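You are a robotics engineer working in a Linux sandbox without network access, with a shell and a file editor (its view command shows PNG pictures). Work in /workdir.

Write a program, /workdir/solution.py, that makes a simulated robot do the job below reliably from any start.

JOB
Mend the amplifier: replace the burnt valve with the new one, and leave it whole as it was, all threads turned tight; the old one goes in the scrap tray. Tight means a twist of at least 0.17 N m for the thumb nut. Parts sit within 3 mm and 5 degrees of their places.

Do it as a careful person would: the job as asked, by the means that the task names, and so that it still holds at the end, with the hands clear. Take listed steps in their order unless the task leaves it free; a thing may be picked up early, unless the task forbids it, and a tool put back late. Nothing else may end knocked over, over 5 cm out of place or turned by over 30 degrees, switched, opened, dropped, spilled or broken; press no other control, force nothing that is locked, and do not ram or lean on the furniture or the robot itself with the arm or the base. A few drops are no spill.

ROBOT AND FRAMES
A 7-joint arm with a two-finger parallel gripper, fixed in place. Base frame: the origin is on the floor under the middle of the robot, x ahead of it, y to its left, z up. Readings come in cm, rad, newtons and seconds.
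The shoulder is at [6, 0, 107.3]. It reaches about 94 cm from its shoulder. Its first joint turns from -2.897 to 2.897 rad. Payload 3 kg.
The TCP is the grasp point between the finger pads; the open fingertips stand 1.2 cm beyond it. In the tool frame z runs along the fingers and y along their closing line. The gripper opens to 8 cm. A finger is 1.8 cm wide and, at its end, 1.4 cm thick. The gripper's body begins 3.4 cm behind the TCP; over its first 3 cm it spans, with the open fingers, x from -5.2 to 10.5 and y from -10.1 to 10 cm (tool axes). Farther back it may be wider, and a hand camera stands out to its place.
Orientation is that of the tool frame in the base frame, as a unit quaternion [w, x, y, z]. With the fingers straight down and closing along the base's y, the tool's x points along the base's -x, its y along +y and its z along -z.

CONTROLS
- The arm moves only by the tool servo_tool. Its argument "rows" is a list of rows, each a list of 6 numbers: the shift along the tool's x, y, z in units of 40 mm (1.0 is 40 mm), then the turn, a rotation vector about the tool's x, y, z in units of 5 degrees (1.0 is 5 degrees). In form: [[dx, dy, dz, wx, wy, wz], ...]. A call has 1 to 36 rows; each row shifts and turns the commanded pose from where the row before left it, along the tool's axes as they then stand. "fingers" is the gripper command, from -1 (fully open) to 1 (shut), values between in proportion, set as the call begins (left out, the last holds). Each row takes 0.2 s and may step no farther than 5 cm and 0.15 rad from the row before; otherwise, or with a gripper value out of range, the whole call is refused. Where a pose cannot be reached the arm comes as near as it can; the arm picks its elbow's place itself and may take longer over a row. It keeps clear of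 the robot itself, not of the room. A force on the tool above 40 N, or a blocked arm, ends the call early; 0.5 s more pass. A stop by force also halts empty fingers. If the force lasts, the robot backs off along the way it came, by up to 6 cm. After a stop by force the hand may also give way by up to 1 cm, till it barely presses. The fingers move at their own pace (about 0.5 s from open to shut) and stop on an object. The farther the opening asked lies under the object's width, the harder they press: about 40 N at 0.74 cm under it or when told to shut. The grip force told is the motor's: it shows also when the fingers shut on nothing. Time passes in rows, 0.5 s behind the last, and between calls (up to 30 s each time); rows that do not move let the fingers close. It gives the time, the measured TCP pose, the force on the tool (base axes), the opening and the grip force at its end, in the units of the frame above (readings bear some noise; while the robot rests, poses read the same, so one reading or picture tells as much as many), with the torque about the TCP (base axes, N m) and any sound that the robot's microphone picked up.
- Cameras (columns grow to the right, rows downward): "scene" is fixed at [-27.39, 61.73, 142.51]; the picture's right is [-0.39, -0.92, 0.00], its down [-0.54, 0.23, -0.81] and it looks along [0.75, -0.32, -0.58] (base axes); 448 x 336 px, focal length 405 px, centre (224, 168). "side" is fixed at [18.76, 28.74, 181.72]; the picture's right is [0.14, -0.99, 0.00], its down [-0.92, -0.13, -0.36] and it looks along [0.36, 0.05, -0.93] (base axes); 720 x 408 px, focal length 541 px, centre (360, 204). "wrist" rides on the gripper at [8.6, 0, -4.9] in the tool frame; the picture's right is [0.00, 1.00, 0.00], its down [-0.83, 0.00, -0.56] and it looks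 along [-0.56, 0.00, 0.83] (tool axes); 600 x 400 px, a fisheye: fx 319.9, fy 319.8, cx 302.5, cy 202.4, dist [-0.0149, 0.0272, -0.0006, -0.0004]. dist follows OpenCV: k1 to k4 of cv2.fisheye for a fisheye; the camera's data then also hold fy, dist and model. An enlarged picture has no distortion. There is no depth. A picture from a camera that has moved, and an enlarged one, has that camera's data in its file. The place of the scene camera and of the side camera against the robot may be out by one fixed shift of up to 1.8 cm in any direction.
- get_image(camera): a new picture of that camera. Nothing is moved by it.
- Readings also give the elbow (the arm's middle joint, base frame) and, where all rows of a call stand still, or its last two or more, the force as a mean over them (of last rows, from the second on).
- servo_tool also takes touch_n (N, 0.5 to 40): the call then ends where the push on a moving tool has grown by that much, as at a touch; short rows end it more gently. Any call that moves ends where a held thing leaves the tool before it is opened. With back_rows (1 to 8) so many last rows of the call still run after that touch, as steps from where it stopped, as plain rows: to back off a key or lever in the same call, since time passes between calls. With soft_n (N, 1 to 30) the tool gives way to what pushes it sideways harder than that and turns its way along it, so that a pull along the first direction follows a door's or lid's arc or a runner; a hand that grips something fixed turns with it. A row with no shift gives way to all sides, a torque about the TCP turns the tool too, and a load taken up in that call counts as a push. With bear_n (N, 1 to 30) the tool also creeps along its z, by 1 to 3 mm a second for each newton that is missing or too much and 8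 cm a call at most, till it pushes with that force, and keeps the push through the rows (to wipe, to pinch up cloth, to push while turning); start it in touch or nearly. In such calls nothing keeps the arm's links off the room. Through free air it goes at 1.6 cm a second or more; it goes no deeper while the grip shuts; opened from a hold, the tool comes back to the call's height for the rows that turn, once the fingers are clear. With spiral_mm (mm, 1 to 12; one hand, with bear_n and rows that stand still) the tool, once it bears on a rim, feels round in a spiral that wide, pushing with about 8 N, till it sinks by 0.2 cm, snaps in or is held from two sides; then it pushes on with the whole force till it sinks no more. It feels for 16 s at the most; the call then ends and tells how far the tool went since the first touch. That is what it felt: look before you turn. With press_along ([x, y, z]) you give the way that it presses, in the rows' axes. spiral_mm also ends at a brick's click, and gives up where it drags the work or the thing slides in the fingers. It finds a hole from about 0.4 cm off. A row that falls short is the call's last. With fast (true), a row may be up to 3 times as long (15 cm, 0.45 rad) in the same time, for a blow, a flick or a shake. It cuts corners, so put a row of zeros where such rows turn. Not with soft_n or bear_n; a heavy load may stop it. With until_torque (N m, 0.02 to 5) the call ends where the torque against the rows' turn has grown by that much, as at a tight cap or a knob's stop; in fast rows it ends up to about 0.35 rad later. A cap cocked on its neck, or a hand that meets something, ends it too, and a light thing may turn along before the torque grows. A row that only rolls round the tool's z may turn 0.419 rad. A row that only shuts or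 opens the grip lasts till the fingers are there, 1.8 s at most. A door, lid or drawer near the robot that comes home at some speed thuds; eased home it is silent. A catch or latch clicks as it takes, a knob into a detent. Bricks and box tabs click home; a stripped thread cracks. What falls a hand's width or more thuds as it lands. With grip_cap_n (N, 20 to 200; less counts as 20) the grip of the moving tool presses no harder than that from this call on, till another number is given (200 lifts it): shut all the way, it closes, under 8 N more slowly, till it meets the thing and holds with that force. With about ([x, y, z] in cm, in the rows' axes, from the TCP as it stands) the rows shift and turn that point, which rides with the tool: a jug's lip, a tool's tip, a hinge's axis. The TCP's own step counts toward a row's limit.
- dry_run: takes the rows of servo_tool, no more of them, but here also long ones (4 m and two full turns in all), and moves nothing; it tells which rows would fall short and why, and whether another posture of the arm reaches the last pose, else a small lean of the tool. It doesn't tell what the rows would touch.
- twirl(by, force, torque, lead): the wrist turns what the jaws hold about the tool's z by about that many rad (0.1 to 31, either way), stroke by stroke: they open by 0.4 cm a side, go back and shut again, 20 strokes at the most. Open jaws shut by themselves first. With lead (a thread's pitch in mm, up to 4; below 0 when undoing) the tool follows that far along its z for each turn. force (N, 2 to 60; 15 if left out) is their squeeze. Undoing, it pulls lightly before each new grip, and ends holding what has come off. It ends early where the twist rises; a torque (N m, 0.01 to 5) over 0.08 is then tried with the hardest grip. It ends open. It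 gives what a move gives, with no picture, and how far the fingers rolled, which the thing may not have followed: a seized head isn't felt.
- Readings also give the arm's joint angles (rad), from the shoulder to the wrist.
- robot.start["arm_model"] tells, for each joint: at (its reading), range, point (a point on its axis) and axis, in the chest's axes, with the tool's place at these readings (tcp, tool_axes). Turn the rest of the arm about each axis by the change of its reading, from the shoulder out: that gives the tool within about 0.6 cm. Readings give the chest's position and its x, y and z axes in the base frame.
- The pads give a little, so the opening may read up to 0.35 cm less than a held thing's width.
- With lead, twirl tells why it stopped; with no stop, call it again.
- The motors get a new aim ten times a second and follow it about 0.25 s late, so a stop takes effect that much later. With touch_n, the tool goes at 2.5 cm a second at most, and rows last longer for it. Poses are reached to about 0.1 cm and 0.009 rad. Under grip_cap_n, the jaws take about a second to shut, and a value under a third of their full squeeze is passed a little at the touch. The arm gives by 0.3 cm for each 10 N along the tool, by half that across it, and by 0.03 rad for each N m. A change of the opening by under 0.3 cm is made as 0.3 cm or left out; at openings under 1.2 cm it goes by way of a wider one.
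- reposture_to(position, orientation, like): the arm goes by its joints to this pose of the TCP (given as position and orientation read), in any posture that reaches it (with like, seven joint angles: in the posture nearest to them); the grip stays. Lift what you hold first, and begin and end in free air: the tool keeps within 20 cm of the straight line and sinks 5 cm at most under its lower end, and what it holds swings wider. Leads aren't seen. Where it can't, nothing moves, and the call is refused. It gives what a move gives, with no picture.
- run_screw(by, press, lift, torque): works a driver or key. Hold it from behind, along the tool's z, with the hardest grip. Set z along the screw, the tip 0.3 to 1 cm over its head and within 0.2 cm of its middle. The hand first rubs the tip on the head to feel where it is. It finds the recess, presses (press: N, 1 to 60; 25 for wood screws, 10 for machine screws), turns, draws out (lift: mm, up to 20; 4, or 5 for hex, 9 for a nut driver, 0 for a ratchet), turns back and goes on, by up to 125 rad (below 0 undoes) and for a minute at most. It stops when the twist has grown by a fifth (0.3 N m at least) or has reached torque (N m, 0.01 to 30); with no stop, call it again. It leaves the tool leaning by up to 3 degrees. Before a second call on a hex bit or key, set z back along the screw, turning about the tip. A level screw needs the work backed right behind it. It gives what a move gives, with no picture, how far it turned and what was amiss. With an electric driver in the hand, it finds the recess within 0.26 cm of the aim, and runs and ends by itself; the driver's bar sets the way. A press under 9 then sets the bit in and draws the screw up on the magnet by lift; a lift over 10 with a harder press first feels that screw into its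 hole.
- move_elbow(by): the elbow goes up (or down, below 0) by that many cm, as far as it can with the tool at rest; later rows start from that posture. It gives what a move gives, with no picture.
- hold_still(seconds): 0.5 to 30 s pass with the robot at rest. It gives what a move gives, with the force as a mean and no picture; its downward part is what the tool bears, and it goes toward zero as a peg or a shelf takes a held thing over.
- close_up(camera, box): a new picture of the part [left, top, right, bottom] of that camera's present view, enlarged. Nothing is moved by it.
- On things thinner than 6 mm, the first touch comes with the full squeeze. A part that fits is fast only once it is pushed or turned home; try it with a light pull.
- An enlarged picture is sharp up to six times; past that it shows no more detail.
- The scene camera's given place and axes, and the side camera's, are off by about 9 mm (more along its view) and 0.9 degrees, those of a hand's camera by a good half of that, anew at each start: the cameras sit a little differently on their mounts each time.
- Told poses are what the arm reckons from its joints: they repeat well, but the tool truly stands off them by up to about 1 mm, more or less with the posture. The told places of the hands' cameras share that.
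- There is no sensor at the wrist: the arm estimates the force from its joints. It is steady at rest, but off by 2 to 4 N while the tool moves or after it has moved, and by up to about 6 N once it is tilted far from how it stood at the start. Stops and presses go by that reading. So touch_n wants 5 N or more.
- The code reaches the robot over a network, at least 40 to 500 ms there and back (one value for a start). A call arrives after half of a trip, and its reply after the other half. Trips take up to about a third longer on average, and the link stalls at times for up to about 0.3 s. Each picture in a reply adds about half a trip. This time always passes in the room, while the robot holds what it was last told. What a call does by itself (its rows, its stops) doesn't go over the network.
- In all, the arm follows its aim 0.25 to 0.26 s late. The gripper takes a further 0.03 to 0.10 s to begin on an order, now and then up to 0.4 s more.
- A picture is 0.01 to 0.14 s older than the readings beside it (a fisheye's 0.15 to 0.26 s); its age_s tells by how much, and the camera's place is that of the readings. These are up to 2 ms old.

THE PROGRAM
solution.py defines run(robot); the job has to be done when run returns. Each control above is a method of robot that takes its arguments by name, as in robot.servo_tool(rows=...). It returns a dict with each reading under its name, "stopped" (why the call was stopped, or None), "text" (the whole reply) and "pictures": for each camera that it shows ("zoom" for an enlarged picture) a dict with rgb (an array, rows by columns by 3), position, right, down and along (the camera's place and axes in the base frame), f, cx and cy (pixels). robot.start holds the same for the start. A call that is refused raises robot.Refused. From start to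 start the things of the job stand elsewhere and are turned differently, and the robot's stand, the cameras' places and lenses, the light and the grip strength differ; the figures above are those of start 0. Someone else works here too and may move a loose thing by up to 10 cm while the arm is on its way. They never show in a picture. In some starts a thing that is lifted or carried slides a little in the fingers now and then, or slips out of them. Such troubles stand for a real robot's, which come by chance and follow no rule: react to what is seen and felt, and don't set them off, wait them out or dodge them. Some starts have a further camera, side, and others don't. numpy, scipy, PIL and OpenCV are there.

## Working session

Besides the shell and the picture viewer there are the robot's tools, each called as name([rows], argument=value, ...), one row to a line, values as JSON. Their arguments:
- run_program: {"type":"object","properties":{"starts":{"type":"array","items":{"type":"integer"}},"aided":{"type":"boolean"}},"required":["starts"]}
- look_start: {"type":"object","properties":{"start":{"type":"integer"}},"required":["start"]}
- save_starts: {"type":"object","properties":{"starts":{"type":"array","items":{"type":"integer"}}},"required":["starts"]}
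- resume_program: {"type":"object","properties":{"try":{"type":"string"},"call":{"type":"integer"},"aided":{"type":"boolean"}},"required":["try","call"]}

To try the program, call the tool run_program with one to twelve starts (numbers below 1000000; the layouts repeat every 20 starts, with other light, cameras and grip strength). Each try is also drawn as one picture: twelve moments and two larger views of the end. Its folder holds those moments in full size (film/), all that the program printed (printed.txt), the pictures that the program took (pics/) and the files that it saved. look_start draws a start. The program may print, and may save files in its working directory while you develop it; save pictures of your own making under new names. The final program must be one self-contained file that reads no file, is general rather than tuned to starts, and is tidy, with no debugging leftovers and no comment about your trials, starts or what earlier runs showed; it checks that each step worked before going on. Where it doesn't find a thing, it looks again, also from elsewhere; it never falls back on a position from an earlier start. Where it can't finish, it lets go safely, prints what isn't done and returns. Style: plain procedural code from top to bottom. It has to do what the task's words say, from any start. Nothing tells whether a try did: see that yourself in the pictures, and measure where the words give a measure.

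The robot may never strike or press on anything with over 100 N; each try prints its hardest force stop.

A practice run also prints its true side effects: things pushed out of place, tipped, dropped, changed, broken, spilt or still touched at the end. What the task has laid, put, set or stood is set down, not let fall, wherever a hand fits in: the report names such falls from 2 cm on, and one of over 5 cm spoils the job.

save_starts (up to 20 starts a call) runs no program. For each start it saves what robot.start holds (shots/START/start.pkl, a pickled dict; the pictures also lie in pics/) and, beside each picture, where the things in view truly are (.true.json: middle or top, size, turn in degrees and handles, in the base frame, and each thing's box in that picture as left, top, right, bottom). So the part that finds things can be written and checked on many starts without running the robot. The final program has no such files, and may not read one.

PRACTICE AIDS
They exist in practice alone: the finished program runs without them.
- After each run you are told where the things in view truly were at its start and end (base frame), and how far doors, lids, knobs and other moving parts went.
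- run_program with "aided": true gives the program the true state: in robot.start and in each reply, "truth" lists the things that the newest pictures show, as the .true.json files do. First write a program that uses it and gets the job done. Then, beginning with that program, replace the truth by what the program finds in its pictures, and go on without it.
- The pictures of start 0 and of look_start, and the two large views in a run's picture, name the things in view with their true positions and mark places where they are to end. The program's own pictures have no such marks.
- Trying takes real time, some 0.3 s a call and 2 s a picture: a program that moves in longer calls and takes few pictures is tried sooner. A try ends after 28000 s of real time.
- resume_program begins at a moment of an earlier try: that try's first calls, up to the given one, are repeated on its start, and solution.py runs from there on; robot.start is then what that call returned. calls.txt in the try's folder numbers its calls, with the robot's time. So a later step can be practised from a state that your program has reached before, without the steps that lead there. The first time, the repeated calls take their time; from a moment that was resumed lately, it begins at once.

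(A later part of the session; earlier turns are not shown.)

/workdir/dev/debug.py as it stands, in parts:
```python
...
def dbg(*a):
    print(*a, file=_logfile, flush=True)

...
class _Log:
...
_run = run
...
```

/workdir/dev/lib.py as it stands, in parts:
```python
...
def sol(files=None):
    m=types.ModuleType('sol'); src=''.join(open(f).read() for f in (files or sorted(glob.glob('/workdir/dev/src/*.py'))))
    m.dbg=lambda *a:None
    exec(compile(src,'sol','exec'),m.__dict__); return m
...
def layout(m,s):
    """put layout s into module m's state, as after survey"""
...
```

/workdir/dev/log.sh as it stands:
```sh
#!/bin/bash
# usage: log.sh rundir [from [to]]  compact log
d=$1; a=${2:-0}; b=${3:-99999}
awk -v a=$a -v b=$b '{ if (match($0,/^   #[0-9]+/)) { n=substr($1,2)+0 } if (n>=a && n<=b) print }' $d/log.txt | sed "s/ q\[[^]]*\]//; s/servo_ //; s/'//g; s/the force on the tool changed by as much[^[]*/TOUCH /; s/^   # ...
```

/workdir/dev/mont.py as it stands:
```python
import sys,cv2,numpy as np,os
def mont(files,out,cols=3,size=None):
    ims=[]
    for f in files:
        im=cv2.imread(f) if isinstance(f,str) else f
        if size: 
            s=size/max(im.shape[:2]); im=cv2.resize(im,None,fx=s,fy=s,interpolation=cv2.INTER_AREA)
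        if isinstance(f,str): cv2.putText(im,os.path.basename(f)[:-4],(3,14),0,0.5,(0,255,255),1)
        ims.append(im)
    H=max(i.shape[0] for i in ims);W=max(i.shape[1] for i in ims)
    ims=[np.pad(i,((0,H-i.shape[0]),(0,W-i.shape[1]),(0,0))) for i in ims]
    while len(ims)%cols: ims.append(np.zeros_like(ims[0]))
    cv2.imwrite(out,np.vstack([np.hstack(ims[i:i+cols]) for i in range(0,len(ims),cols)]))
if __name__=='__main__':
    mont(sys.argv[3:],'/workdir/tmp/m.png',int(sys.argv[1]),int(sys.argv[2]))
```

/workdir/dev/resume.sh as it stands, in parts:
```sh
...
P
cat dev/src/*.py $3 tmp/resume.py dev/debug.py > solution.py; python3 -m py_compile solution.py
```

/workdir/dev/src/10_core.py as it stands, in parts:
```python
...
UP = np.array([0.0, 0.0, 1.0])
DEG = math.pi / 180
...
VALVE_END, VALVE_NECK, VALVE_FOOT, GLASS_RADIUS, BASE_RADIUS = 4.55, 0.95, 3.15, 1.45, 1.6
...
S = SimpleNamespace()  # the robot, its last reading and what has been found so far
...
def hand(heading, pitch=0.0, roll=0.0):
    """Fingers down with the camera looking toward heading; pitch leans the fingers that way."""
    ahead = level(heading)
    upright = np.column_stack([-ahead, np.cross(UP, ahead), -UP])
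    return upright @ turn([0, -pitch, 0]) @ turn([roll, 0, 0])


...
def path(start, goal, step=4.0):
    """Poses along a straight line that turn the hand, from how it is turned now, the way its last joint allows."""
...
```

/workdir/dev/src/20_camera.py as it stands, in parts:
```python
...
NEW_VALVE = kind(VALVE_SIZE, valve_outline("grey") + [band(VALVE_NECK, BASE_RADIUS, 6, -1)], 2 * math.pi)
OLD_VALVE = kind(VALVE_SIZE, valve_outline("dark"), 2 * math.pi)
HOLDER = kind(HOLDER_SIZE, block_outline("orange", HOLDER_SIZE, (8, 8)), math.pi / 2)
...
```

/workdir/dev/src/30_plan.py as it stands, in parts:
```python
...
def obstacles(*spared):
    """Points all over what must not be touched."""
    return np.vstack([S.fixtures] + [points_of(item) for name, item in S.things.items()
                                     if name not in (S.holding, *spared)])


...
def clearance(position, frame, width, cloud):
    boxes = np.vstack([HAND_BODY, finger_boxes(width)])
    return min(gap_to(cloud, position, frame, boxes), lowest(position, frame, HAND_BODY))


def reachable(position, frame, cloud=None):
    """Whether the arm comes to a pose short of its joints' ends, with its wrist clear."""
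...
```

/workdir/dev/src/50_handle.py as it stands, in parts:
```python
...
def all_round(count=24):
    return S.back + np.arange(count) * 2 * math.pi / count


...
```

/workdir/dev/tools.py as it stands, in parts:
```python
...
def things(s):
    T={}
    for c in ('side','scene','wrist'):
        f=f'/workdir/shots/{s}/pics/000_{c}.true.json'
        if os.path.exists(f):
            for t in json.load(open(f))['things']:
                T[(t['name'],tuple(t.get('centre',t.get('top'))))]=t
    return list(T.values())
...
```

run_program(starts=[1,2,4,7,8,9,10,12,13,16,18,19], aided=true)

```text
start 1: the program crashed; ended at 161 s after 104 calls; force stops 0; side effects: spare valve is still touched; picture: runs/030_start1/film.png
truly, at the start (base frame, cm): retainer bar middle [32.7, -46.2, 88.4], turned -135.0 degrees; valve middle [35.3, -43.6, 83.2], turned -135.0 degrees; valve middle [36.6, -25.4, 75.5], turned -147.0 degrees; thumb nut middle [39.2, -39.7, 89.5], turned -135.0 degrees; thumb nut middle [26.2, -52.7, 89.5], turned -135.0 degrees; burnt valve middle [30.2, -48.7, 83.2], turned -135.0 degrees; scrap tray top [13.6, -63.9, 74.4], turned -135.0 degrees; valve amplifier middle [35.1, -48.5, 82.1], turned -135.0 degrees
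truly, at the end (base frame, cm): retainer bar middle [32.7, -46.2, 88.4], turned -135.0 degrees; valve middle [35.3, -43.6, 83.2], turned -135.0 degrees; valve middle [47.5, -25.6, 83.4], turned 7.0 degrees; thumb nut middle [39.2, -39.7, 89.5], turned -135.0 degrees; thumb nut middle [26.2, -52.7, 89.5], turned -135.0 degrees; burnt valve middle [30.2, -48.7, 83.2], turned -135.0 degrees; scrap tray top [13.6, -63.9, 74.4], turned -135.0 degrees; valve holder middle [47.6, -25.7, 75.1], turned -135.0 degrees; valve amplifier middle [35.1, -48.5, 82.1], turned -135.0 degrees; knurled bushing middle [62.2, -3.1, 74.4], turned -135.0 degrees; knurled bushing middle [58.5, 0.6, 74.4], turned -135.0 degrees; knurled bushing middle [65.9, 0.6, 74.4], turned -135.0 degrees; amplifier leaflet middle [59.6, -59.1, 87.3], turned -135.0 degrees; knurled bushing middle [62.2, 4.2, 74.4], turned -135.0 degrees; bone nut middle [68.8, 7.6, 75.1], turned -45.0 degrees
the new valve slipped out of the fingers; trying again
Traceback (most recent call last):
  File "solution.py", line 1466, in run
    _run(_Log(robot))
    ~~~~^^^^^^^^^^^^^
  File "solution.py", line 1411, in run
    carry_out(step, *arguments)
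    ~~~~~~~~~^^^^^^^^^^^^^^^^^^
  File "solution.py", line 1486, in carry_out
    return _carry_out(step, *a)
  File "solution.py", line 1388, in carry_out
    return step(*arguments)
  File "solution.py", line 1335, in stand_new_valve
    put_in_holder()
    ~~~~~~~~~~~~~^^
  File "solution.py", line 1307, in put_in_holder
    still_there("holder")
    ~~~~~~~~~~~^^^^^^^^^^
  File "solution.py", line 872, in still_there
    fit = fit_of(look_past(), S.things[name])
  File "solution.py", line 864, in fit_of
    if item.sort in (NEW_VALVE, OLD_VALVE):
       ^^^^^^^^^^^^^^^^^^^^^^^^^^^^^^^^^^^
ValueError: The truth value of an array with more than one element is ambiguous. Use a.any() or a.all()

start 2: the program crashed; ended at 139 s after 91 calls; force stops 0; side effects: spare valve is still touched; picture: runs/030_start2/film.png
truly, at the start (base frame, cm): retainer bar middle [63.9, 22.1, 88.4], turned -45.0 degrees; valve middle [61.3, 24.7, 83.2], turned -45.0 degrees; valve middle [53.3, 15.8, 75.5], turned -43.0 degrees; thumb nut middle [57.3, 28.6, 89.5], turned -45.0 degrees; thumb nut middle [70.4, 15.6, 89.5], turned -45.0 degrees; burnt valve middle [66.4, 19.6, 83.2], turned -45.0 degrees; scrap tray top [81.5, 3.0, 74.4], turned -45.0 degrees
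truly, at the end (base frame, cm): retainer bar middle [63.9, 22.1, 88.4], turned -45.0 degrees; valve middle [61.3, 24.7, 83.2], turned -45.0 degrees; valve middle [43.4, 37.0, 83.3], turned -80.0 degrees; thumb nut middle [57.3, 28.6, 89.5], turned -45.0 degrees; thumb nut middle [70.4, 15.6, 89.5], turned -45.0 degrees; burnt valve middle [66.4, 19.6, 83.2], turned -45.0 degrees; scrap tray top [81.5, 3.0, 74.4], turned -45.0 degrees; valve holder middle [43.3, 37.0, 75.1], turned -45.0 degrees; valve amplifier middle [66.2, 24.5, 82.1], turned -45.0 degrees; knurled bushing middle [20.8, 51.6, 74.4], turned -45.0 degrees; knurled bushing middle [17.1, 47.9, 74.4], turned -45.0 degrees; knurled bushing middle [17.1, 55.3, 74.4], turned -45.0 degrees; knurled bushing middle [13.4, 51.6, 74.4], turned -45.0 degrees; amplifier leaflet middle [79.4, 48.6, 87.3], turned -63.0 degrees; bone nut middle [10.1, 58.2, 75.1], turned 45.0 degrees
Traceback (most recent call last):
  File "solution.py", line 1466, in run
    _run(_Log(robot))
    ~~~~^^^^^^^^^^^^^
  File "solution.py", line 1411, in run
    carry_out(step, *arguments)
    ~~~~~~~~~^^^^^^^^^^^^^^^^^^
  File "solution.py", line 1486, in carry_out
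    return _carry_out(step, *a)
  File "solution.py", line 1388, in carry_out
    return step(*arguments)
  File "solution.py", line 1335, in stand_new_valve
    put_in_holder()
    ~~~~~~~~~~~~~^^
  File "solution.py", line 1307, in put_in_holder
    still_there("holder")
    ~~~~~~~~~~~^^^^^^^^^^
  File "solution.py", line 872, in still_there
    fit = fit_of(look_past(), S.things[name])
  File "solution.py", line 864, in fit_of
    if item.sort in (NEW_VALVE, OLD_VALVE):
       ^^^^^^^^^^^^^^^^^^^^^^^^^^^^^^^^^^^
ValueError: The truth value of an array with more than one element is ambiguous. Use a.any() or a.all()

start 4: the program crashed; ended at 159 s after 105 calls; force stops 0; side effects: spare valve is still touched; picture: runs/030_start4/film.png
truly, at the start (base frame, cm): retainer bar middle [49.7, 29.2, 88.4], turned -45.0 degrees; valve middle [47.2, 31.7, 83.2], turned -45.0 degrees; valve middle [33.6, 47.6, 75.5], turned 55.0 degrees; thumb nut middle [43.2, 35.7, 89.5], turned -45.0 degrees; thumb nut middle [56.2, 22.7, 89.5], turned -45.0 degrees; burnt valve middle [52.3, 26.7, 83.2], turned -45.0 degrees; scrap tray top [67.4, 10.1, 74.4], turned -45.0 degrees; valve amplifier middle [52.0, 31.5, 82.1], turned -45.0 degrees; scrap tray middle [67.4, 10.1, 75.5], turned -45.0 degrees
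truly, at the end (base frame, cm): retainer bar middle [49.7, 29.2, 88.4], turned -45.0 degrees; valve middle [47.2, 31.7, 83.2], turned -45.0 degrees; valve middle [29.2, 44.1, 83.3], turned 86.0 degrees; thumb nut middle [43.2, 35.7, 89.5], turned -45.0 degrees; thumb nut middle [56.2, 22.7, 89.5], turned -45.0 degrees; burnt valve middle [52.3, 26.7, 83.2], turned -45.0 degrees; scrap tray top [67.4, 10.1, 74.4], turned -45.0 degrees; valve holder middle [29.2, 44.1, 75.1], turned -45.0 degrees; valve amplifier middle [52.0, 31.5, 82.1], turned -45.0 degrees; amplifier leaflet middle [72.7, 43.4, 87.3], turned -52.0 degrees
Traceback (most recent call last):
  File "solution.py", line 1466, in run
    _run(_Log(robot))
    ~~~~^^^^^^^^^^^^^
  File "solution.py", line 1411, in run
    carry_out(step, *arguments)
    ~~~~~~~~~^^^^^^^^^^^^^^^^^^
  File "solution.py", line 1486, in carry_out
    return _carry_out(step, *a)
  File "solution.py", line 1388, in carry_out
    return step(*arguments)
  File "solution.py", line 1335, in stand_new_valve
    put_in_holder()
    ~~~~~~~~~~~~~^^
  File "solution.py", line 1307, in put_in_holder
    still_there("holder")
    ~~~~~~~~~~~^^^^^^^^^^
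  File "solution.py", line 872, in still_there
    fit = fit_of(look_past(), S.things[name])
  File "solution.py", line 864, in fit_of
    if item.sort in (NEW_VALVE, OLD_VALVE):
       ^^^^^^^^^^^^^^^^^^^^^^^^^^^^^^^^^^^
ValueError: The truth value of an array with more than one element is ambiguous. Use a.any() or a.all()

start 7: the program crashed; ended at 163 s after 108 calls; force stops 0; side effects: spare valve is still touched; picture: runs/030_start7/film.png
truly, at the start (base frame, cm): retainer bar middle [39.8, -60.3, 88.4], turned -135.0 degrees; valve middle [42.4, -57.8, 83.2], turned -135.0 degrees; valve middle [53.4, -39.2, 75.5], turned 72.0 degrees; thumb nut middle [46.3, -53.8, 89.5], turned -135.0 degrees; thumb nut middle [33.3, -66.8, 89.5], turned -135.0 degrees; burnt valve middle [37.3, -62.9, 83.2], turned -135.0 degrees; scrap tray top [20.7, -78.0, 74.4], turned -135.0 degrees; valve amplifier middle [42.1, -62.6, 82.1], turned -135.0 degrees; valve holder middle [55.4, -34.0, 75.1], turned -150.0 degrees
truly, at the end (base frame, cm): retainer bar middle [39.8, -60.3, 88.4], turned -135.0 degrees; valve middle [42.4, -57.8, 83.2], turned -135.0 degrees; valve middle [55.5, -33.9, 83.4], turned -49.0 degrees; thumb nut middle [46.3, -53.8, 89.5], turned -135.0 degrees; thumb nut middle [33.3, -66.8, 89.5], turned -135.0 degrees; burnt valve middle [37.3, -62.9, 83.2], turned -135.0 degrees; scrap tray top [20.7, -78.0, 74.4], turned -135.0 degrees; valve holder middle [55.5, -33.9, 75.1], turned -149.0 degrees; knurled bushing middle [69.3, -17.3, 74.4], turned -135.0 degrees; knurled bushing middle [65.6, -13.6, 74.4], turned -135.0 degrees; knurled bushing middle [73.0, -13.6, 74.4], turned -135.0 degrees; knurled bushing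 middle [69.3, -9.9, 74.4], turned -135.0 degrees; valve amplifier middle [42.1, -62.6, 82.1], turned -135.0 degrees; bone nut middle [75.9, -6.6, 75.1], turned -45.0 degrees
Traceback (most recent call last):
  File "solution.py", line 1466, in run
    _run(_Log(robot))
    ~~~~^^^^^^^^^^^^^
  File "solution.py", line 1411, in run
    carry_out(step, *arguments)
    ~~~~~~~~~^^^^^^^^^^^^^^^^^^
  File "solution.py", line 1486, in carry_out
    return _carry_out(step, *a)
  File "solution.py", line 1388, in carry_out
    return step(*arguments)
  File "solution.py", line 1335, in stand_new_valve
    put_in_holder()
    ~~~~~~~~~~~~~^^
  File "solution.py", line 1307, in put_in_holder
    still_there("holder")
    ~~~~~~~~~~~^^^^^^^^^^
  File "solution.py", line 872, in still_there
    fit = fit_of(look_past(), S.things[name])
  File "solution.py", line 864, in fit_of
    if item.sort in (NEW_VALVE, OLD_VALVE):
       ^^^^^^^^^^^^^^^^^^^^^^^^^^^^^^^^^^^
ValueError: The truth value of an array with more than one element is ambiguous. Use a.any() or a.all()

start 8: the program crashed; ended at 167 s after 103 calls; force stops 0; side effects: spare valve is still touched; picture: runs/030_start8/film.png
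truly, at the start (base frame, cm): retainer bar middle [67.4, 18.6, 88.4], turned -45.0 degrees; valve middle [64.8, 21.1, 83.2], turned -45.0 degrees; valve middle [57.8, 36.9, 75.5], turned -169.0 degrees; thumb nut middle [60.9, 25.1, 89.5], turned -45.0 degrees; thumb nut middle [73.9, 12.1, 89.5], turned -45.0 degrees; burnt valve middle [69.9, 16.1, 83.2], turned -45.0 degrees; scrap tray top [85.1, -0.5, 74.4], turned -45.0 degrees; knurled bushing middle [24.3, 48.1, 74.4], turned -45.0 degrees; knurled bushing middle [20.6, 44.4, 74.4], turned -45.0 degrees; knurled bushing middle [20.6, 51.8, 74.4], turned -45.0 degrees; knurled bushing middle [17.0, 48.1, 74.4], turned -45.0 degrees; bone nut middle [13.6, 54.7, 75.1], turned 45.0 degrees; valve holder middle [46.9, 33.4, 75.1], turned -45.0 degrees
truly, at the end (base frame, cm): retainer bar middle [67.4, 18.6, 88.4], turned -45.0 degrees; valve middle [64.8, 21.1, 83.2], turned -45.0 degrees; valve middle [46.9, 33.5, 83.6], turned -26.0 degrees; thumb nut middle [60.9, 25.1, 89.5], turned -45.0 degrees; thumb nut middle [73.9, 12.1, 89.5], turned -45.0 degrees; burnt valve middle [69.9, 16.1, 83.2], turned -45.0 degrees; scrap tray top [85.1, -0.5, 74.4], turned -45.0 degrees; valve holder middle [46.9, 33.4, 75.1], turned -45.0 degrees; valve amplifier middle [69.7, 20.9, 82.1], turned -45.0 degrees; knurled bushing middle [24.3, 48.1, 74.4], turned -45.0 degrees; knurled bushing middle [20.6, 44.4, 74.4], turned -45.0 degrees; knurled bushing middle [20.6, 51.8, 74.4], turned -45.0 degrees; knurled bushing middle [17.0, 48.1, 74.4], turned -45.0 degrees; amplifier leaflet middle [82.7, 46.6, 87.3], turned -25.0 degrees; bone nut middle [13.6, 54.7, 75.1], turned 45.0 degrees
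Traceback (most recent call last):
  File "solution.py", line 1466, in run
    _run(_Log(robot))
    ~~~~^^^^^^^^^^^^^
  File "solution.py", line 1411, in run
    carry_out(step, *arguments)
    ~~~~~~~~~^^^^^^^^^^^^^^^^^^
  File "solution.py", line 1486, in carry_out
    return _carry_out(step, *a)
  File "solution.py", line 1388, in carry_out
    return step(*arguments)
  File "solution.py", line 1335, in stand_new_valve
    put_in_holder()
    ~~~~~~~~~~~~~^^
  File "solution.py", line 1307, in put_in_holder
    still_there("holder")
    ~~~~~~~~~~~^^^^^^^^^^
  File "solution.py", line 872, in still_there
    fit = fit_of(look_past(), S.things[name])
  File "solution.py", line 864, in fit_of
    if item.sort in (NEW_VALVE, OLD_VALVE):
       ^^^^^^^^^^^^^^^^^^^^^^^^^^^^^^^^^^^
ValueError: The truth value of an array with more than one element is ambiguous. Use a.any() or a.all()

start 9: the program crashed; ended at 148 s after 102 calls; force stops 0; side effects: spare valve is still touched; picture: runs/030_start9/film.png
truly, at the start (base frame, cm): retainer bar middle [63.9, 43.3, 88.4], turned -45.0 degrees; valve middle [61.3, 45.9, 83.2], turned -45.0 degrees; valve middle [43.5, 46.1, 75.5], turned -20.0 degrees; thumb nut middle [57.4, 49.8, 89.5], turned -45.0 degrees; thumb nut middle [70.4, 36.8, 89.5], turned -45.0 degrees; burnt valve middle [66.4, 40.8, 83.2], turned -45.0 degrees; scrap tray top [81.5, 24.2, 74.4], turned -45.0 degrees
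truly, at the end (base frame, cm): retainer bar middle [63.9, 43.3, 88.4], turned -45.0 degrees; valve middle [61.3, 45.9, 83.2], turned -45.0 degrees; valve middle [47.7, 42.8, 83.4], turned -107.0 degrees; thumb nut middle [57.4, 49.8, 89.5], turned -45.0 degrees; thumb nut middle [70.4, 36.8, 89.5], turned -45.0 degrees; burnt valve middle [66.4, 40.8, 83.2], turned -45.0 degrees; scrap tray top [81.5, 24.2, 74.4], turned -45.0 degrees; valve holder middle [47.7, 42.7, 75.1], turned -6.0 degrees; valve amplifier middle [66.2, 45.7, 82.1], turned -45.0 degrees; scrap tray middle [81.5, 24.2, 75.5], turned -45.0 degrees; knurled bushing middle [20.8, 72.8, 74.4], turned -45.0 degrees; knurled bushing middle [17.1, 69.2, 74.4], turned -45.0 degrees
Traceback (most recent call last):
  File "solution.py", line 1466, in run
    _run(_Log(robot))
    ~~~~^^^^^^^^^^^^^
  File "solution.py", line 1411, in run
    carry_out(step, *arguments)
    ~~~~~~~~~^^^^^^^^^^^^^^^^^^
  File "solution.py", line 1486, in carry_out
    return _carry_out(step, *a)
  File "solution.py", line 1388, in carry_out
    return step(*arguments)
  File "solution.py", line 1335, in stand_new_valve
    put_in_holder()
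    ~~~~~~~~~~~~~^^
  File "solution.py", line 1307, in put_in_holder
    still_there("holder")
    ~~~~~~~~~~~^^^^^^^^^^
  File "solution.py", line 872, in still_there
    fit = fit_of(look_past(), S.things[name])
  File "solution.py", line 864, in fit_of
    if item.sort in (NEW_VALVE, OLD_VALVE):
       ^^^^^^^^^^^^^^^^^^^^^^^^^^^^^^^^^^^
ValueError: The truth value of an array with more than one element is ambiguous. Use a.any() or a.all()

start 10: the program crashed; ended at 145 s after 112 calls; force stops 0; side effects: spare valve is still touched; picture: runs/030_start10/film.png
truly, at the start (base frame, cm): retainer bar middle [56.8, 29.2, 88.4], turned -45.0 degrees; valve middle [54.2, 31.7, 83.2], turned -45.0 degrees; valve middle [36.2, 29.5, 75.5], turned -60.0 degrees; thumb nut middle [50.3, 35.7, 89.5], turned -45.0 degrees; thumb nut middle [63.3, 22.7, 89.5], turned -45.0 degrees; burnt valve middle [59.3, 26.7, 83.2], turned -45.0 degrees; scrap tray top [74.5, 10.1, 74.4], turned -45.0 degrees
truly, at the end (base frame, cm): retainer bar middle [56.8, 29.2, 88.4], turned -45.0 degrees; valve middle [54.2, 31.7, 83.2], turned -45.0 degrees; valve middle [32.2, 34.2, 83.2], turned -53.0 degrees; thumb nut middle [50.3, 35.7, 89.5], turned -45.0 degrees; thumb nut middle [63.3, 22.7, 89.5], turned -45.0 degrees; burnt valve middle [59.3, 26.7, 83.2], turned -45.0 degrees; scrap tray top [74.5, 10.1, 74.4], turned -45.0 degrees; valve holder middle [32.2, 34.2, 75.1], turned -49.0 degrees; valve amplifier middle [59.1, 31.5, 82.1], turned -45.0 degrees; knurled bushing middle [10.0, 55.0, 74.4], turned -45.0 degrees; knurled bushing middle [13.7, 58.7, 74.4], turned -45.0 degrees; knurled bushing middle [6.4, 58.7, 74.4], turned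 -45.0 degrees; knurled bushing middle [10.0, 62.4, 74.4], turned -45.0 degrees; bone nut middle [3.0, 65.3, 75.1], turned 45.0 degrees
the hand has no room; trying again
Traceback (most recent call last):
  File "solution.py", line 1466, in run
    _run(_Log(robot))
    ~~~~^^^^^^^^^^^^^
  File "solution.py", line 1411, in run
    carry_out(step, *arguments)
    ~~~~~~~~~^^^^^^^^^^^^^^^^^^
  File "solution.py", line 1486, in carry_out
    return _carry_out(step, *a)
  File "solution.py", line 1388, in carry_out
    return step(*arguments)
  File "solution.py", line 1335, in stand_new_valve
    put_in_holder()
    ~~~~~~~~~~~~~^^
  File "solution.py", line 1307, in put_in_holder
    still_there("holder")
    ~~~~~~~~~~~^^^^^^^^^^
  File "solution.py", line 872, in still_there
    fit = fit_of(look_past(), S.things[name])
  File "solution.py", line 864, in fit_of
    if item.sort in (NEW_VALVE, OLD_VALVE):
       ^^^^^^^^^^^^^^^^^^^^^^^^^^^^^^^^^^^
ValueError: The truth value of an array with more than one element is ambiguous. Use a.any() or a.all()

start 12: the program crashed; ended at 122 s after 88 calls; force stops 0; side effects: spare valve is still touched; picture: runs/030_start12/film.png
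truly, at the start (base frame, cm): retainer bar middle [63.9, 43.3, 88.4], turned -45.0 degrees; valve middle [61.3, 45.9, 83.2], turned -45.0 degrees; valve middle [40.8, 62.2, 75.5], turned 21.0 degrees; thumb nut middle [57.3, 49.9, 89.5], turned -45.0 degrees; thumb nut middle [70.4, 36.8, 89.5], turned -45.0 degrees; burnt valve middle [66.4, 40.8, 83.2], turned -45.0 degrees; scrap tray top [81.5, 24.3, 74.4], turned -45.0 degrees
truly, at the end (base frame, cm): retainer bar middle [63.9, 43.3, 88.4], turned -45.0 degrees; valve middle [61.3, 45.9, 83.2], turned -45.0 degrees; valve middle [46.6, 56.8, 83.6], turned -160.0 degrees; thumb nut middle [57.3, 49.9, 89.5], turned -45.0 degrees; thumb nut middle [70.4, 36.8, 89.5], turned -45.0 degrees; burnt valve middle [66.4, 40.8, 83.2], turned -45.0 degrees; scrap tray top [81.5, 24.3, 74.4], turned -45.0 degrees; valve holder middle [46.5, 56.7, 75.1], turned -60.0 degrees; valve amplifier middle [66.2, 45.7, 82.1], turned -45.0 degrees; knurled bushing middle [20.8, 72.8, 74.4], turned -45.0 degrees; knurled bushing middle [17.1, 69.2, 74.4], turned -45.0 degrees; knurled bushing middle [17.1, 76.5, 74.4], turned -45.0 degrees; knurled bushing middle [13.4, 72.8, 74.4], turned -45.0 degrees
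Traceback (most recent call last):
  File "solution.py", line 1466, in run
    _run(_Log(robot))
    ~~~~^^^^^^^^^^^^^
  File "solution.py", line 1411, in run
    carry_out(step, *arguments)
    ~~~~~~~~~^^^^^^^^^^^^^^^^^^
  File "solution.py", line 1486, in carry_out
    return _carry_out(step, *a)
  File "solution.py", line 1388, in carry_out
    return step(*arguments)
  File "solution.py", line 1335, in stand_new_valve
    put_in_holder()
    ~~~~~~~~~~~~~^^
  File "solution.py", line 1307, in put_in_holder
    still_there("holder")
    ~~~~~~~~~~~^^^^^^^^^^
  File "solution.py", line 872, in still_there
    fit = fit_of(look_past(), S.things[name])
  File "solution.py", line 864, in fit_of
    if item.sort in (NEW_VALVE, OLD_VALVE):
       ^^^^^^^^^^^^^^^^^^^^^^^^^^^^^^^^^^^
ValueError: The truth value of an array with more than one element is ambiguous. Use a.any() or a.all()

start 13: the program crashed; ended at 258 s after 154 calls; force stops 1, the hardest at 40 N; side effects: spare valve is still touched; picture: runs/030_start13/film.png
truly, at the start (base frame, cm): retainer bar middle [53.2, 39.8, 88.4], turned -45.0 degrees; valve middle [50.7, 42.4, 83.2], turned -45.0 degrees; valve middle [45.5, 58.2, 75.5], turned -33.0 degrees; thumb nut middle [46.7, 46.3, 89.5], turned -45.0 degrees; thumb nut middle [59.8, 33.3, 89.5], turned -45.0 degrees; burnt valve middle [55.8, 37.3, 83.2], turned -45.0 degrees; scrap tray top [70.9, 20.7, 74.4], turned -45.0 degrees; knurled bushing middle [6.5, 65.6, 74.4], turned -45.0 degrees
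truly, at the end (base frame, cm): retainer bar middle [53.2, 39.8, 88.4], turned -45.0 degrees; valve middle [50.7, 42.4, 83.2], turned -45.0 degrees; valve middle [32.8, 54.6, 83.3], turned -67.0 degrees; thumb nut middle [46.7, 46.3, 89.5], turned -45.0 degrees; thumb nut middle [59.8, 33.3, 89.5], turned -45.0 degrees; burnt valve middle [55.8, 37.3, 83.2], turned -45.0 degrees; scrap tray top [70.9, 20.7, 74.4], turned -45.0 degrees; valve holder middle [32.7, 54.7, 75.1], turned -45.0 degrees; valve amplifier middle [55.6, 42.1, 82.1], turned -45.0 degrees; amplifier leaflet middle [65.3, 63.8, 87.3], turned -43.0 degrees
the hand has no room; trying again
Traceback (most recent call last):
  File "solution.py", line 1466, in run
    _run(_Log(robot))
    ~~~~^^^^^^^^^^^^^
  File "solution.py", line 1411, in run
    carry_out(step, *arguments)
    ~~~~~~~~~^^^^^^^^^^^^^^^^^^
  File "solution.py", line 1486, in carry_out
    return _carry_out(step, *a)
  File "solution.py", line 1388, in carry_out
    return step(*arguments)
  File "solution.py", line 1335, in stand_new_valve
    put_in_holder()
    ~~~~~~~~~~~~~^^
  File "solution.py", line 1307, in put_in_holder
    still_there("holder")
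    ~~~~~~~~~~~^^^^^^^^^^
  File "solution.py", line 872, in still_there
    fit = fit_of(look_past(), S.things[name])
  File "solution.py", line 864, in fit_of
    if item.sort in (NEW_VALVE, OLD_VALVE):
       ^^^^^^^^^^^^^^^^^^^^^^^^^^^^^^^^^^^
ValueError: The truth value of an array with more than one element is ambiguous. Use a.any() or a.all()

start 16: the program crashed; ended at 214 s after 136 calls; force stops 0; side effects: spare valve is still touched; picture: runs/030_start16/film.png
truly, at the start (base frame, cm): retainer bar middle [56.8, 43.3, 88.4], turned -45.0 degrees; valve middle [54.2, 45.9, 83.2], turned -45.0 degrees; valve middle [47.0, 60.3, 75.5], turned -12.0 degrees; thumb nut middle [50.3, 49.9, 89.5], turned -45.0 degrees; thumb nut middle [63.3, 36.8, 89.5], turned -45.0 degrees; burnt valve middle [59.3, 40.8, 83.2], turned -45.0 degrees; scrap tray top [74.5, 24.3, 74.4], turned -45.0 degrees
truly, at the end (base frame, cm): retainer bar middle [56.8, 43.3, 88.4], turned -45.0 degrees; valve middle [54.2, 45.9, 83.2], turned -45.0 degrees; valve middle [36.3, 58.3, 83.5], turned 169.0 degrees; thumb nut middle [50.3, 49.9, 89.5], turned -45.0 degrees; thumb nut middle [63.3, 36.8, 89.5], turned -45.0 degrees; burnt valve middle [59.3, 40.8, 83.2], turned -45.0 degrees; scrap tray top [74.5, 24.3, 74.4], turned -45.0 degrees; valve holder middle [36.3, 58.2, 75.1], turned -45.0 degrees; valve amplifier middle [59.1, 45.7, 82.1], turned -45.0 degrees; knurled bushing middle [13.7, 72.8, 74.4], turned -45.0 degrees; knurled bushing middle [10.0, 69.2, 74.4], turned -45.0 degrees; knurled bushing middle [10.0, 76.5, 74.4], turned -45.0 degrees; knurled bushing middle [6.4, 72.8, 74.4], turned -45.0 degrees; amplifier leaflet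 middle [71.8, 71.8, 87.3], turned -46.0 degrees; bone nut middle [3.0, 79.4, 75.1], turned 45.0 degrees
Traceback (most recent call last):
  File "solution.py", line 1466, in run
    _run(_Log(robot))
    ~~~~^^^^^^^^^^^^^
  File "solution.py", line 1411, in run
    carry_out(step, *arguments)
    ~~~~~~~~~^^^^^^^^^^^^^^^^^^
  File "solution.py", line 1486, in carry_out
    return _carry_out(step, *a)
  File "solution.py", line 1388, in carry_out
    return step(*arguments)
  File "solution.py", line 1335, in stand_new_valve
    put_in_holder()
    ~~~~~~~~~~~~~^^
  File "solution.py", line 1307, in put_in_holder
    still_there("holder")
    ~~~~~~~~~~~^^^^^^^^^^
  File "solution.py", line 872, in still_there
    fit = fit_of(look_past(), S.things[name])
  File "solution.py", line 864, in fit_of
    if item.sort in (NEW_VALVE, OLD_VALVE):
       ^^^^^^^^^^^^^^^^^^^^^^^^^^^^^^^^^^^
ValueError: The truth value of an array with more than one element is ambiguous. Use a.any() or a.all()

start 18: the program crashed; ended at 185 s after 108 calls; force stops 0; side effects: spare valve is still touched; picture: runs/030_start18/film.png
truly, at the start (base frame, cm): retainer bar middle [60.8, -14.5, 88.4], turned -90.0 degrees; valve middle [60.8, -10.9, 83.2], turned -90.0 degrees; valve middle [58.6, 4.0, 75.5], turned 89.0 degrees; thumb nut middle [60.8, -5.3, 89.5], turned -90.0 degrees; thumb nut middle [60.8, -23.7, 89.5], turned -90.0 degrees; burnt valve middle [60.8, -18.1, 83.2], turned -90.0 degrees; scrap tray top [59.8, -40.5, 74.4], turned -90.0 degrees
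truly, at the end (base frame, cm): retainer bar middle [60.8, -14.5, 88.4], turned -90.0 degrees; valve middle [60.8, -10.9, 83.2], turned -90.0 degrees; valve middle [56.7, 10.5, 83.3], turned 42.0 degrees; thumb nut middle [60.8, -5.3, 89.5], turned -90.0 degrees; thumb nut middle [60.8, -23.7, 89.5], turned -90.0 degrees; burnt valve middle [60.8, -18.1, 83.2], turned -90.0 degrees; scrap tray top [59.8, -40.5, 74.4], turned -90.0 degrees; valve holder middle [56.8, 10.5, 75.1], turned -90.0 degrees; valve amplifier middle [64.1, -14.5, 82.1], turned -90.0 degrees; knurled bushing middle [51.2, 36.8, 74.4], turned -90.0 degrees; amplifier leaflet middle [88.7, -19.0, 87.3], turned -98.0 degrees
Traceback (most recent call last):
  File "solution.py", line 1466, in run
    _run(_Log(robot))
    ~~~~^^^^^^^^^^^^^
  File "solution.py", line 1411, in run
    carry_out(step, *arguments)
    ~~~~~~~~~^^^^^^^^^^^^^^^^^^
  File "solution.py", line 1486, in carry_out
    return _carry_out(step, *a)
  File "solution.py", line 1388, in carry_out
    return step(*arguments)
  File "solution.py", line 1335, in stand_new_valve
    put_in_holder()
    ~~~~~~~~~~~~~^^
  File "solution.py", line 1307, in put_in_holder
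    still_there("holder")
    ~~~~~~~~~~~^^^^^^^^^^
  File "solution.py", line 872, in still_there
    fit = fit_of(look_past(), S.things[name])
  File "solution.py", line 864, in fit_of
    if item.sort in (NEW_VALVE, OLD_VALVE):
       ^^^^^^^^^^^^^^^^^^^^^^^^^^^^^^^^^^^
ValueError: The truth value of an array with more than one element is ambiguous. Use a.any() or a.all()

start 19: the program crashed; ended at 150 s after 107 calls; force stops 0; side effects: spare valve is still touched; picture: runs/030_start19/film.png
truly, at the start (base frame, cm): retainer bar middle [25.7, -67.4, 88.4], turned -135.0 degrees; valve middle [28.2, -64.8, 83.2], turned -135.0 degrees; valve middle [41.7, -55.2, 75.5], turned 123.0 degrees; thumb nut middle [32.2, -60.9, 89.5], turned -135.0 degrees; thumb nut middle [19.2, -73.9, 89.5], turned -135.0 degrees; burnt valve middle [23.1, -69.9, 83.2], turned -135.0 degrees; scrap tray top [6.6, -85.1, 74.4], turned -135.0 degrees
truly, at the end (base frame, cm): retainer bar middle [25.7, -67.4, 88.4], turned -135.0 degrees; valve middle [28.2, -64.8, 83.2], turned -135.0 degrees; valve middle [40.6, -46.9, 83.4], turned -161.0 degrees; thumb nut middle [32.2, -60.9, 89.5], turned -135.0 degrees; thumb nut middle [19.2, -73.9, 89.5], turned -135.0 degrees; burnt valve middle [23.1, -69.9, 83.2], turned -135.0 degrees; scrap tray top [6.6, -85.1, 74.4], turned -135.0 degrees; valve holder middle [40.5, -46.9, 75.1], turned -135.0 degrees; valve amplifier middle [28.0, -69.7, 82.1], turned -135.0 degrees; knurled bushing middle [55.2, -24.3, 74.4], turned -135.0 degrees; knurled bushing middle [51.5, -20.6, 74.4], turned -135.0 degrees; knurled bushing middle [58.8, -20.6, 74.4], turned -135.0 degrees; knurled bushing middle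 [55.2, -17.0, 74.4], turned -135.0 degrees; bone nut middle [61.7, -13.6, 75.1], turned -45.0 degrees; amplifier leaflet middle [47.2, -90.8, 87.3], turned -151.0 degrees
the new valve slipped out of the fingers; trying again
Traceback (most recent call last):
  File "solution.py", line 1466, in run
    _run(_Log(robot))
    ~~~~^^^^^^^^^^^^^
  File "solution.py", line 1411, in run
    carry_out(step, *arguments)
    ~~~~~~~~~^^^^^^^^^^^^^^^^^^
  File "solution.py", line 1486, in carry_out
    return _carry_out(step, *a)
  File "solution.py", line 1388, in carry_out
    return step(*arguments)
  File "solution.py", line 1335, in stand_new_valve
    put_in_holder()
    ~~~~~~~~~~~~~^^
  File "solution.py", line 1307, in put_in_holder
    still_there("holder")
    ~~~~~~~~~~~^^^^^^^^^^
  File "solution.py", line 872, in still_there
    fit = fit_of(look_past(), S.things[name])
  File "solution.py", line 864, in fit_of
    if item.sort in (NEW_VALVE, OLD_VALVE):
       ^^^^^^^^^^^^^^^^^^^^^^^^^^^^^^^^^^^
ValueError: The truth value of an array with more than one element is ambiguous. Use a.any() or a.all()
```

```bash
cd /workdir && python3 - <<'P'
def sub(f,a,b):
    s=open(f).read(); assert s.count(a)==1,(f,a,s.count(a)); open(f,'w').write(s.replace(a,b))
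sub('dev/src/50_handle.py','if item.sort in (NEW_VALVE, OLD_VALVE):','if item.sort is NEW_VALVE or item.sort is OLD_VALVE:')
sub('dev/debug.py','''    _run(_Log(robot))
''','''    try:
        _run(_Log(robot))
    except Exception as e:
        import traceback
        dbg(traceback.format_exc()); print("CRASH", repr(e)[:100])
''')
P
for s in 1 19; do echo "== $s"; n=$(grep -n "left the tool" runs/030_start$s/log.txt | head -1 | sed 's/.*#\([0-9]*\) .*/\1/'); W=170 dev/log.sh runs/030_start$s $((n-5)) $((n+22)) | grep -v "hold_s\|get_image" ; done
```

```text
== 1
still there new valve 0.87
#79 122s {rows: 16,touch_n: 6} -> [-37.98,-3.94,1.66] F[-0.6,-0.1,-0.3] Mz-0.14 w5.26 g0 [feel<reach_for<pick_up]
#80 124s {rows: 1,fingers: 1.0} -> [-37.97,-3.95,1.63] F[-0.5,-0.3,-0.2] Mz-0.15 w2.78 g41 [fingers<grip<pick_up]
peek
#83 127s {rows: 2} -> [-38.0,-3.96,4.62] F[0.2,-0.7,-1.0] Mz-0.17 w0.00 g31 stopped in row 2: the held thing left the tool; the commanded pose is now the measured one [ri
!!! mishap the new valve slipped out of the fingers
#84 129s {rows: 1,fingers: -0.12} -> [-37.98,-3.94,4.62] F[0.2,-0.6,-0.8] Mz-0.14 w4.44 g0 [fingers]
#85 130s {rows: 3} -> [-38.02,-3.96,7.55] F[-0.1,0.5,-2.6] Mz-0.21 w4.44 g0 []
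=== step stand_new_valve ()
#86 132s {rows: 7} -> [-28.18,1.69,9.53] F[1.0,0.8,0.7] Mz-0.14 w4.44 g0 [travel<look_down<locate]
locate holder [-24.98 -3.97 1.1 ] -179.7 0.85
#89 136s {rows: 5} -> [-41.22,1.62,9.49] F[-0.4,-0.5,-1.1] Mz-0.16 w4.44 g0 [travel<look_down<locate]
locate new valve [-37.83 -5.29 1.55] -91.0 0.82
#92 139s {rows: 1,fingers: -0.3} -> [-41.23,1.61,9.48] F[-0.2,-0.8,-0.7] Mz-0.16 w5.16 g0 [fingers<reach_for<pick_up]
#93 141s {rows: 7} -> [-37.85,-3.32,6.24] F[0.3,1.0,-0.8] Mz-0.04 w5.16 g0 [travel<reach_for<pick_up]
still there new valve 0.88
#96 146s {rows: 16,touch_n: 6} -> [-37.84,-3.37,1.65] F[-0.6,-1.1,-0.6] Mz-0.13 w5.16 g0 [feel<reach_for<pick_up]
#97 148s {rows: 1,fingers: 1.0} -> [-37.83,-3.37,1.65] F[-0.8,-0.9,-0.7] Mz-0.14 w2.69 g41 [fingers<grip<pick_up]
peek
#100 151s {rows: 2} -> [-37.84,-3.39,4.63] F[0.5,-0.5,-2.2] Mz-0.13 w2.69 g41 [rise<pick_up<stand_new_valve]
#101 152s {rows: 1} -> [-37.8,-3.41,6.1] F[-0.6,-0.1,-3.3] Mz-0.13 w2.69 g41 [travel<put_in_holder<stand_new_valve]
#102 159s {rows: 30} -> [-25.08,-3.86,11.28] F[0.4,1.1,-2.7] Mz-0.20 w2.69 g41 [travel<put_in_holder<stand_new_valve]
== 19
#81 116s {rows: 15,touch_n: 6} -> [-38.27,2.87,1.72] F[-1.9,-0.5,0.0] Mz-0.03 w5.25 g0 [feel<reach_for<pick_up]
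#82 118s {rows: 1,fingers: 1.0} -> [-38.25,2.86,1.69] F[-1.8,-0.4,0.3] Mz0.02 w2.78 g38 [fingers<grip<pick_up]
peek
#85 120s {rows: 2} -> [-38.33,2.8,4.75] F[-0.5,-1.3,1.4] Mz-0.04 w2.85 g0 [rise<pick_up<stand_new_valve]
#86 121s {rows: 2} -> [-38.27,2.87,5.2] F[-1.6,-1.6,1.2] Mz-0.13 w0.00 g30 stopped in row 1: the held thing left the tool; the commanded pose is now the measured one [tra
!!! mishap the new valve slipped out of the fingers
#87 122s {rows: 1,fingers: -0.12} -> [-38.27,2.86,5.17] F[-1.1,-2.5,0.8] Mz0.03 w4.45 g0 [fingers]
#88 123s {rows: 3} -> [-38.25,2.92,8.17] F[0.5,0.5,0.1] Mz-0.12 w4.45 g0 []
=== step stand_new_valve ()
#89 126s {rows: 8} -> [-19.39,-7.26,15.52] F[1.8,-4.1,-0.7] Mz-0.05 w4.45 g0 [travel<look_down<locate]
locate holder [-24.92 -3.96 1.1 ] 179.7 0.77
#92 129s {rows: 6} -> [-32.71,-0.24,9.52] F[-0.9,-0.2,0.8] Mz-0.11 w4.45 g0 [travel<look_down<locate]
locate new valve [-38.91 3. 1.55] 144.4 0.76
#95 132s {rows: 1,fingers: -0.3} -> [-32.74,-0.35,9.5] F[-1.8,-0.2,0.7] Mz-0.11 w5.15 g0 [fingers<reach_for<pick_up]
#96 133s {rows: 3} -> [-37.19,1.85,6.17] F[-1.3,-1.6,0.1] Mz-0.02 w5.15 g0 [travel<reach_for<pick_up]
still there new valve 0.83
#99 138s {rows: 15,touch_n: 6} -> [-37.34,1.89,1.64] F[0.1,-0.9,1.6] Mz-0.01 w5.15 g0 [feel<reach_for<pick_up]
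#100 140s {rows: 1,fingers: 1.0} -> [-37.34,1.9,1.66] F[-0.1,-0.8,1.6] Mz-0.02 w2.78 g38 [fingers<grip<pick_up]
peek
#103 142s {rows: 2} -> [-37.36,1.86,4.6] F[-0.7,-0.7,0.1] Mz-0.11 w2.78 g38 [rise<pick_up<stand_new_valve]
#104 143s {rows: 2} -> [-37.29,1.83,7.62] F[-2.0,-0.6,-1.3] Mz-0.18 w2.78 g38 [travel<put_in_holder<stand_new_valve]
#105 148s {rows: 24} -> [-24.86,-4.09,11.29] F[-1.0,-1.2,-1.0] Mz-0.23 w2.78 g38 [travel<put_in_holder<stand_new_valve]
```

```bash
cd /workdir && for s in 10 13; do echo "== $s"; grep -v "^   #" runs/030_start$s/log.txt | tail -n +12 | cut -c1-130; done; grep -B3 -A2 "40 N\|above 40\|force on the tool ro" runs/030_start13/log.txt | sed "s/ q\[[^]]*\]//" | cut -c1-250 | head -20
```

```text
== 10
camera 16 [-0.73 -0.51  0.44] [-0.13 -0.23 -0.67] rms 0.0212 origin [56.7  29.33 74.02] back 45.19
=== STATE 3 call 34
=== step survey ()
survey tray [26.1 -1.3  1.5] 0.74
survey holder [-20.7 -13.9   1.1] 0.86
survey new valve [-14.7 -14.4   1.5] 0.86
clutter 110 -51.0 front -21.0
=== STATE 4 call 49
=== step stand_new_valve ()
locate holder [-20.91 -13.75   1.1 ] 86.0 0.88
locate new valve [-14.9  -14.38   1.55] -112.8 0.83
still there new valve 0.7
peek
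park new valve [-28.7   0.3   1.7]
peek
locate new valve [-29.85  -1.84   1.55] -120.1 0.85
still there new valve 0.88
peek
!!! mishap the hand has no room
=== step stand_new_valve ()
locate holder [-20.81 -13.85   1.1 ] 85.7 0.64
park new valve [-31.3  -4.8   1.7]
peek
locate new valve [-31.92  -6.01   1.55] -120.4 0.87
still there new valve 0.91
peek
== 13
camera 15 [ 0.03  0.04 -0.22] [-0.33 -0.76  0.19] rms 0.022400000000000003 origin [53.18 39.81 74.  ] back 44.98
=== STATE 3 call 34
=== step survey ()
survey tray [26.  -0.6  1.5] 0.72
survey holder [-24.9  -4.    1.1] 0.84
survey new valve [-18.4   7.1   1.5] 0.64
clutter 74 -51.0 front -21.000000000000004
=== STATE 4 call 48
=== step stand_new_valve ()
locate holder [-24.97  -3.97   1.1 ] 90.0 0.81
locate new valve [-18.45   7.51   1.55] -85.3 0.79
nudge [-0. -8.  0.] [-3.6 -0.3  0. ] at [1.9 0.3 3. ] [ 0.33  0.09 -0.94]
still there new valve 0.83
locate new valve [-20.03   8.12   1.55] -85.4 0.75
nudge [-0. -6.  0.] [-3.6 -0.3  0. ] at [1.8 0.5 2.9] [ 0.15  0.09 -0.98]
still there new valve 0.7
locate new valve [-21.79   8.18   1.55] -85.2 0.74
nudge [ 1.9 -4.6  0. ] [-3.5 -1.   0. ] at [2.  0.9 2.8] [ 0.  0. -1.]
still there new valve 0.66
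locate new valve [-23.78   7.47   1.55] -86.1 0.75
still there new valve 0.53
peek
park new valve [-38.1  -3.7   2. ]
peek
locate new valve [-38.    -4.02   1.55] -90.4 0.84
still there new valve 0.89
peek
!!! mishap the hand has no room
=== step stand_new_valve ()
locate holder [-24.94  -3.98   1.1 ] 90.0 0.61
park new valve [-38.   -4.1   1.7]
peek
locate new valve [-37.99  -5.85   1.55] -90.2 0.86
still there new valve 0.88
peek
still there new valve 0.83
   #60 93s servo_ {'rows': 1, 'fingers': 1.0} -> [-18.04, 5.55, 9.03] F[1.1, 0.0, 0.0] Mz0.02 w0.00 g25   [fingers<nudge<stand_new_valve]
   #61 95s servo_ {'rows': 4} -> [-18.02, 5.57, 6.05] F[-0.2, 0.5, 0.4] Mz0.02 w0.00 g25   [nudge<stand_new_valve]
   #62 98s servo_ {'rows': 14, 'touch_n': 6} -> [-18.03, 5.54, 4.62] F[0.5, 0.2, 0.3] Mz-0.02 w0.00 g0 stopped in row 13: the force on the tool passed its limit at 40 N (the readings are from after the stop); the   [feel<nudge<stand_new_valve]
   #63 103s servo_ {'rows': 24, 'bear_n': 5, 'press_along': [0.33831044714049224, -0.0005518278297171469, 0.9410343972680525]} -> [-21.69, 5.34, 4.01] F[-0.9, -1.5, 4.1] Mz-0.02 w0.00 g0   [nudge<stand_new_valve]
   #64 105s servo_ {'rows': 6} -> [-21.65, 5.33, 4.36] F[0.3, -1.5, -0.4] Mz-0.06 w0.00 g0   [nudge<stand_new_valve]
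```

```bash
cd /workdir && cat > tmp/t12.py <<'P'
import sys,time; sys.path.insert(0,'dev')
from lib import *
m=sol(); globals().update({k:v for k,v in vars(m).items() if not k.startswith('__')})
for s in range(20):
    layout(m,s); S.holding='new valve'; cloud=obstacles(); out=[]
    holder=S.things['holder']; middle = holder.position + (HOLDER.half[2] + VALVE_FOOT) * UP
    for lean in (30,35,40,45,50,55):
        c=r=0
        for h in all_round():
            fr=hand(h,lean*DEG); p=middle+2*UP
            if clearance(p,fr,5,cloud)>0.25:
                c+=1; r+=all(reachable(p+z*UP,fr,cloud) for z in (0,8))
        out.append('%d:%d/%d'%(lean,r,c))
    print(s,' '.join(out))
P
python3 tmp/t12.py
```

```text
0 30:14/19 35:13/19 40:8/18 45:6/17 50:5/17 55:1/15
1 30:11/19 35:8/19 40:7/18 45:5/17 50:5/17 55:3/15
2 30:12/18 35:7/18 40:6/17 45:4/16 50:4/16 55:2/14
3 30:12/19 35:9/19 40:7/18 45:6/17 50:6/17 55:4/16
4 30:12/19 35:8/19 40:6/18 45:5/17 50:5/17 55:3/15
5 30:13/19 35:9/19 40:7/18 45:6/17 50:5/17 55:3/15
6 30:11/18 35:7/18 40:5/17 45:4/16 50:4/16 55:2/14
7 30:18/24 35:17/24 40:13/24 45:13/24 50:12/24 55:8/22
8 30:12/19 35:9/19 40:7/18 45:6/17 50:6/17 55:4/15
9 30:10/12 35:9/12 40:5/12 45:4/13 50:4/13 55:3/13
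10 30:12/23 35:10/21 40:8/20 45:7/19 50:7/19 55:8/20
11 30:6/9 35:4/7 40:1/7 45:0/7 50:0/7 55:0/7
12 30:7/14 35:7/13 40:6/13 45:5/13 50:2/13 55:1/12
13 30:13/18 35:11/17 40:7/17 45:5/16 50:3/16 55:0/14
14 30:9/14 35:5/14 40:4/14 45:4/14 50:4/14 55:5/15
15 30:15/19 35:10/19 40:7/18 45:5/17 50:3/17 55:3/15
16 30:14/18 35:12/18 40:7/17 45:2/16 50:1/16 55:1/14
17 30:14/19 35:13/19 40:11/18 45:2/17 50:3/17 55:3/15
18 30:13/19 35:8/19 40:7/18 45:6/17 50:5/17 55:3/15
19 30:13/19 35:12/19 40:8/18 45:5/17 50:5/17 55:4/16
```

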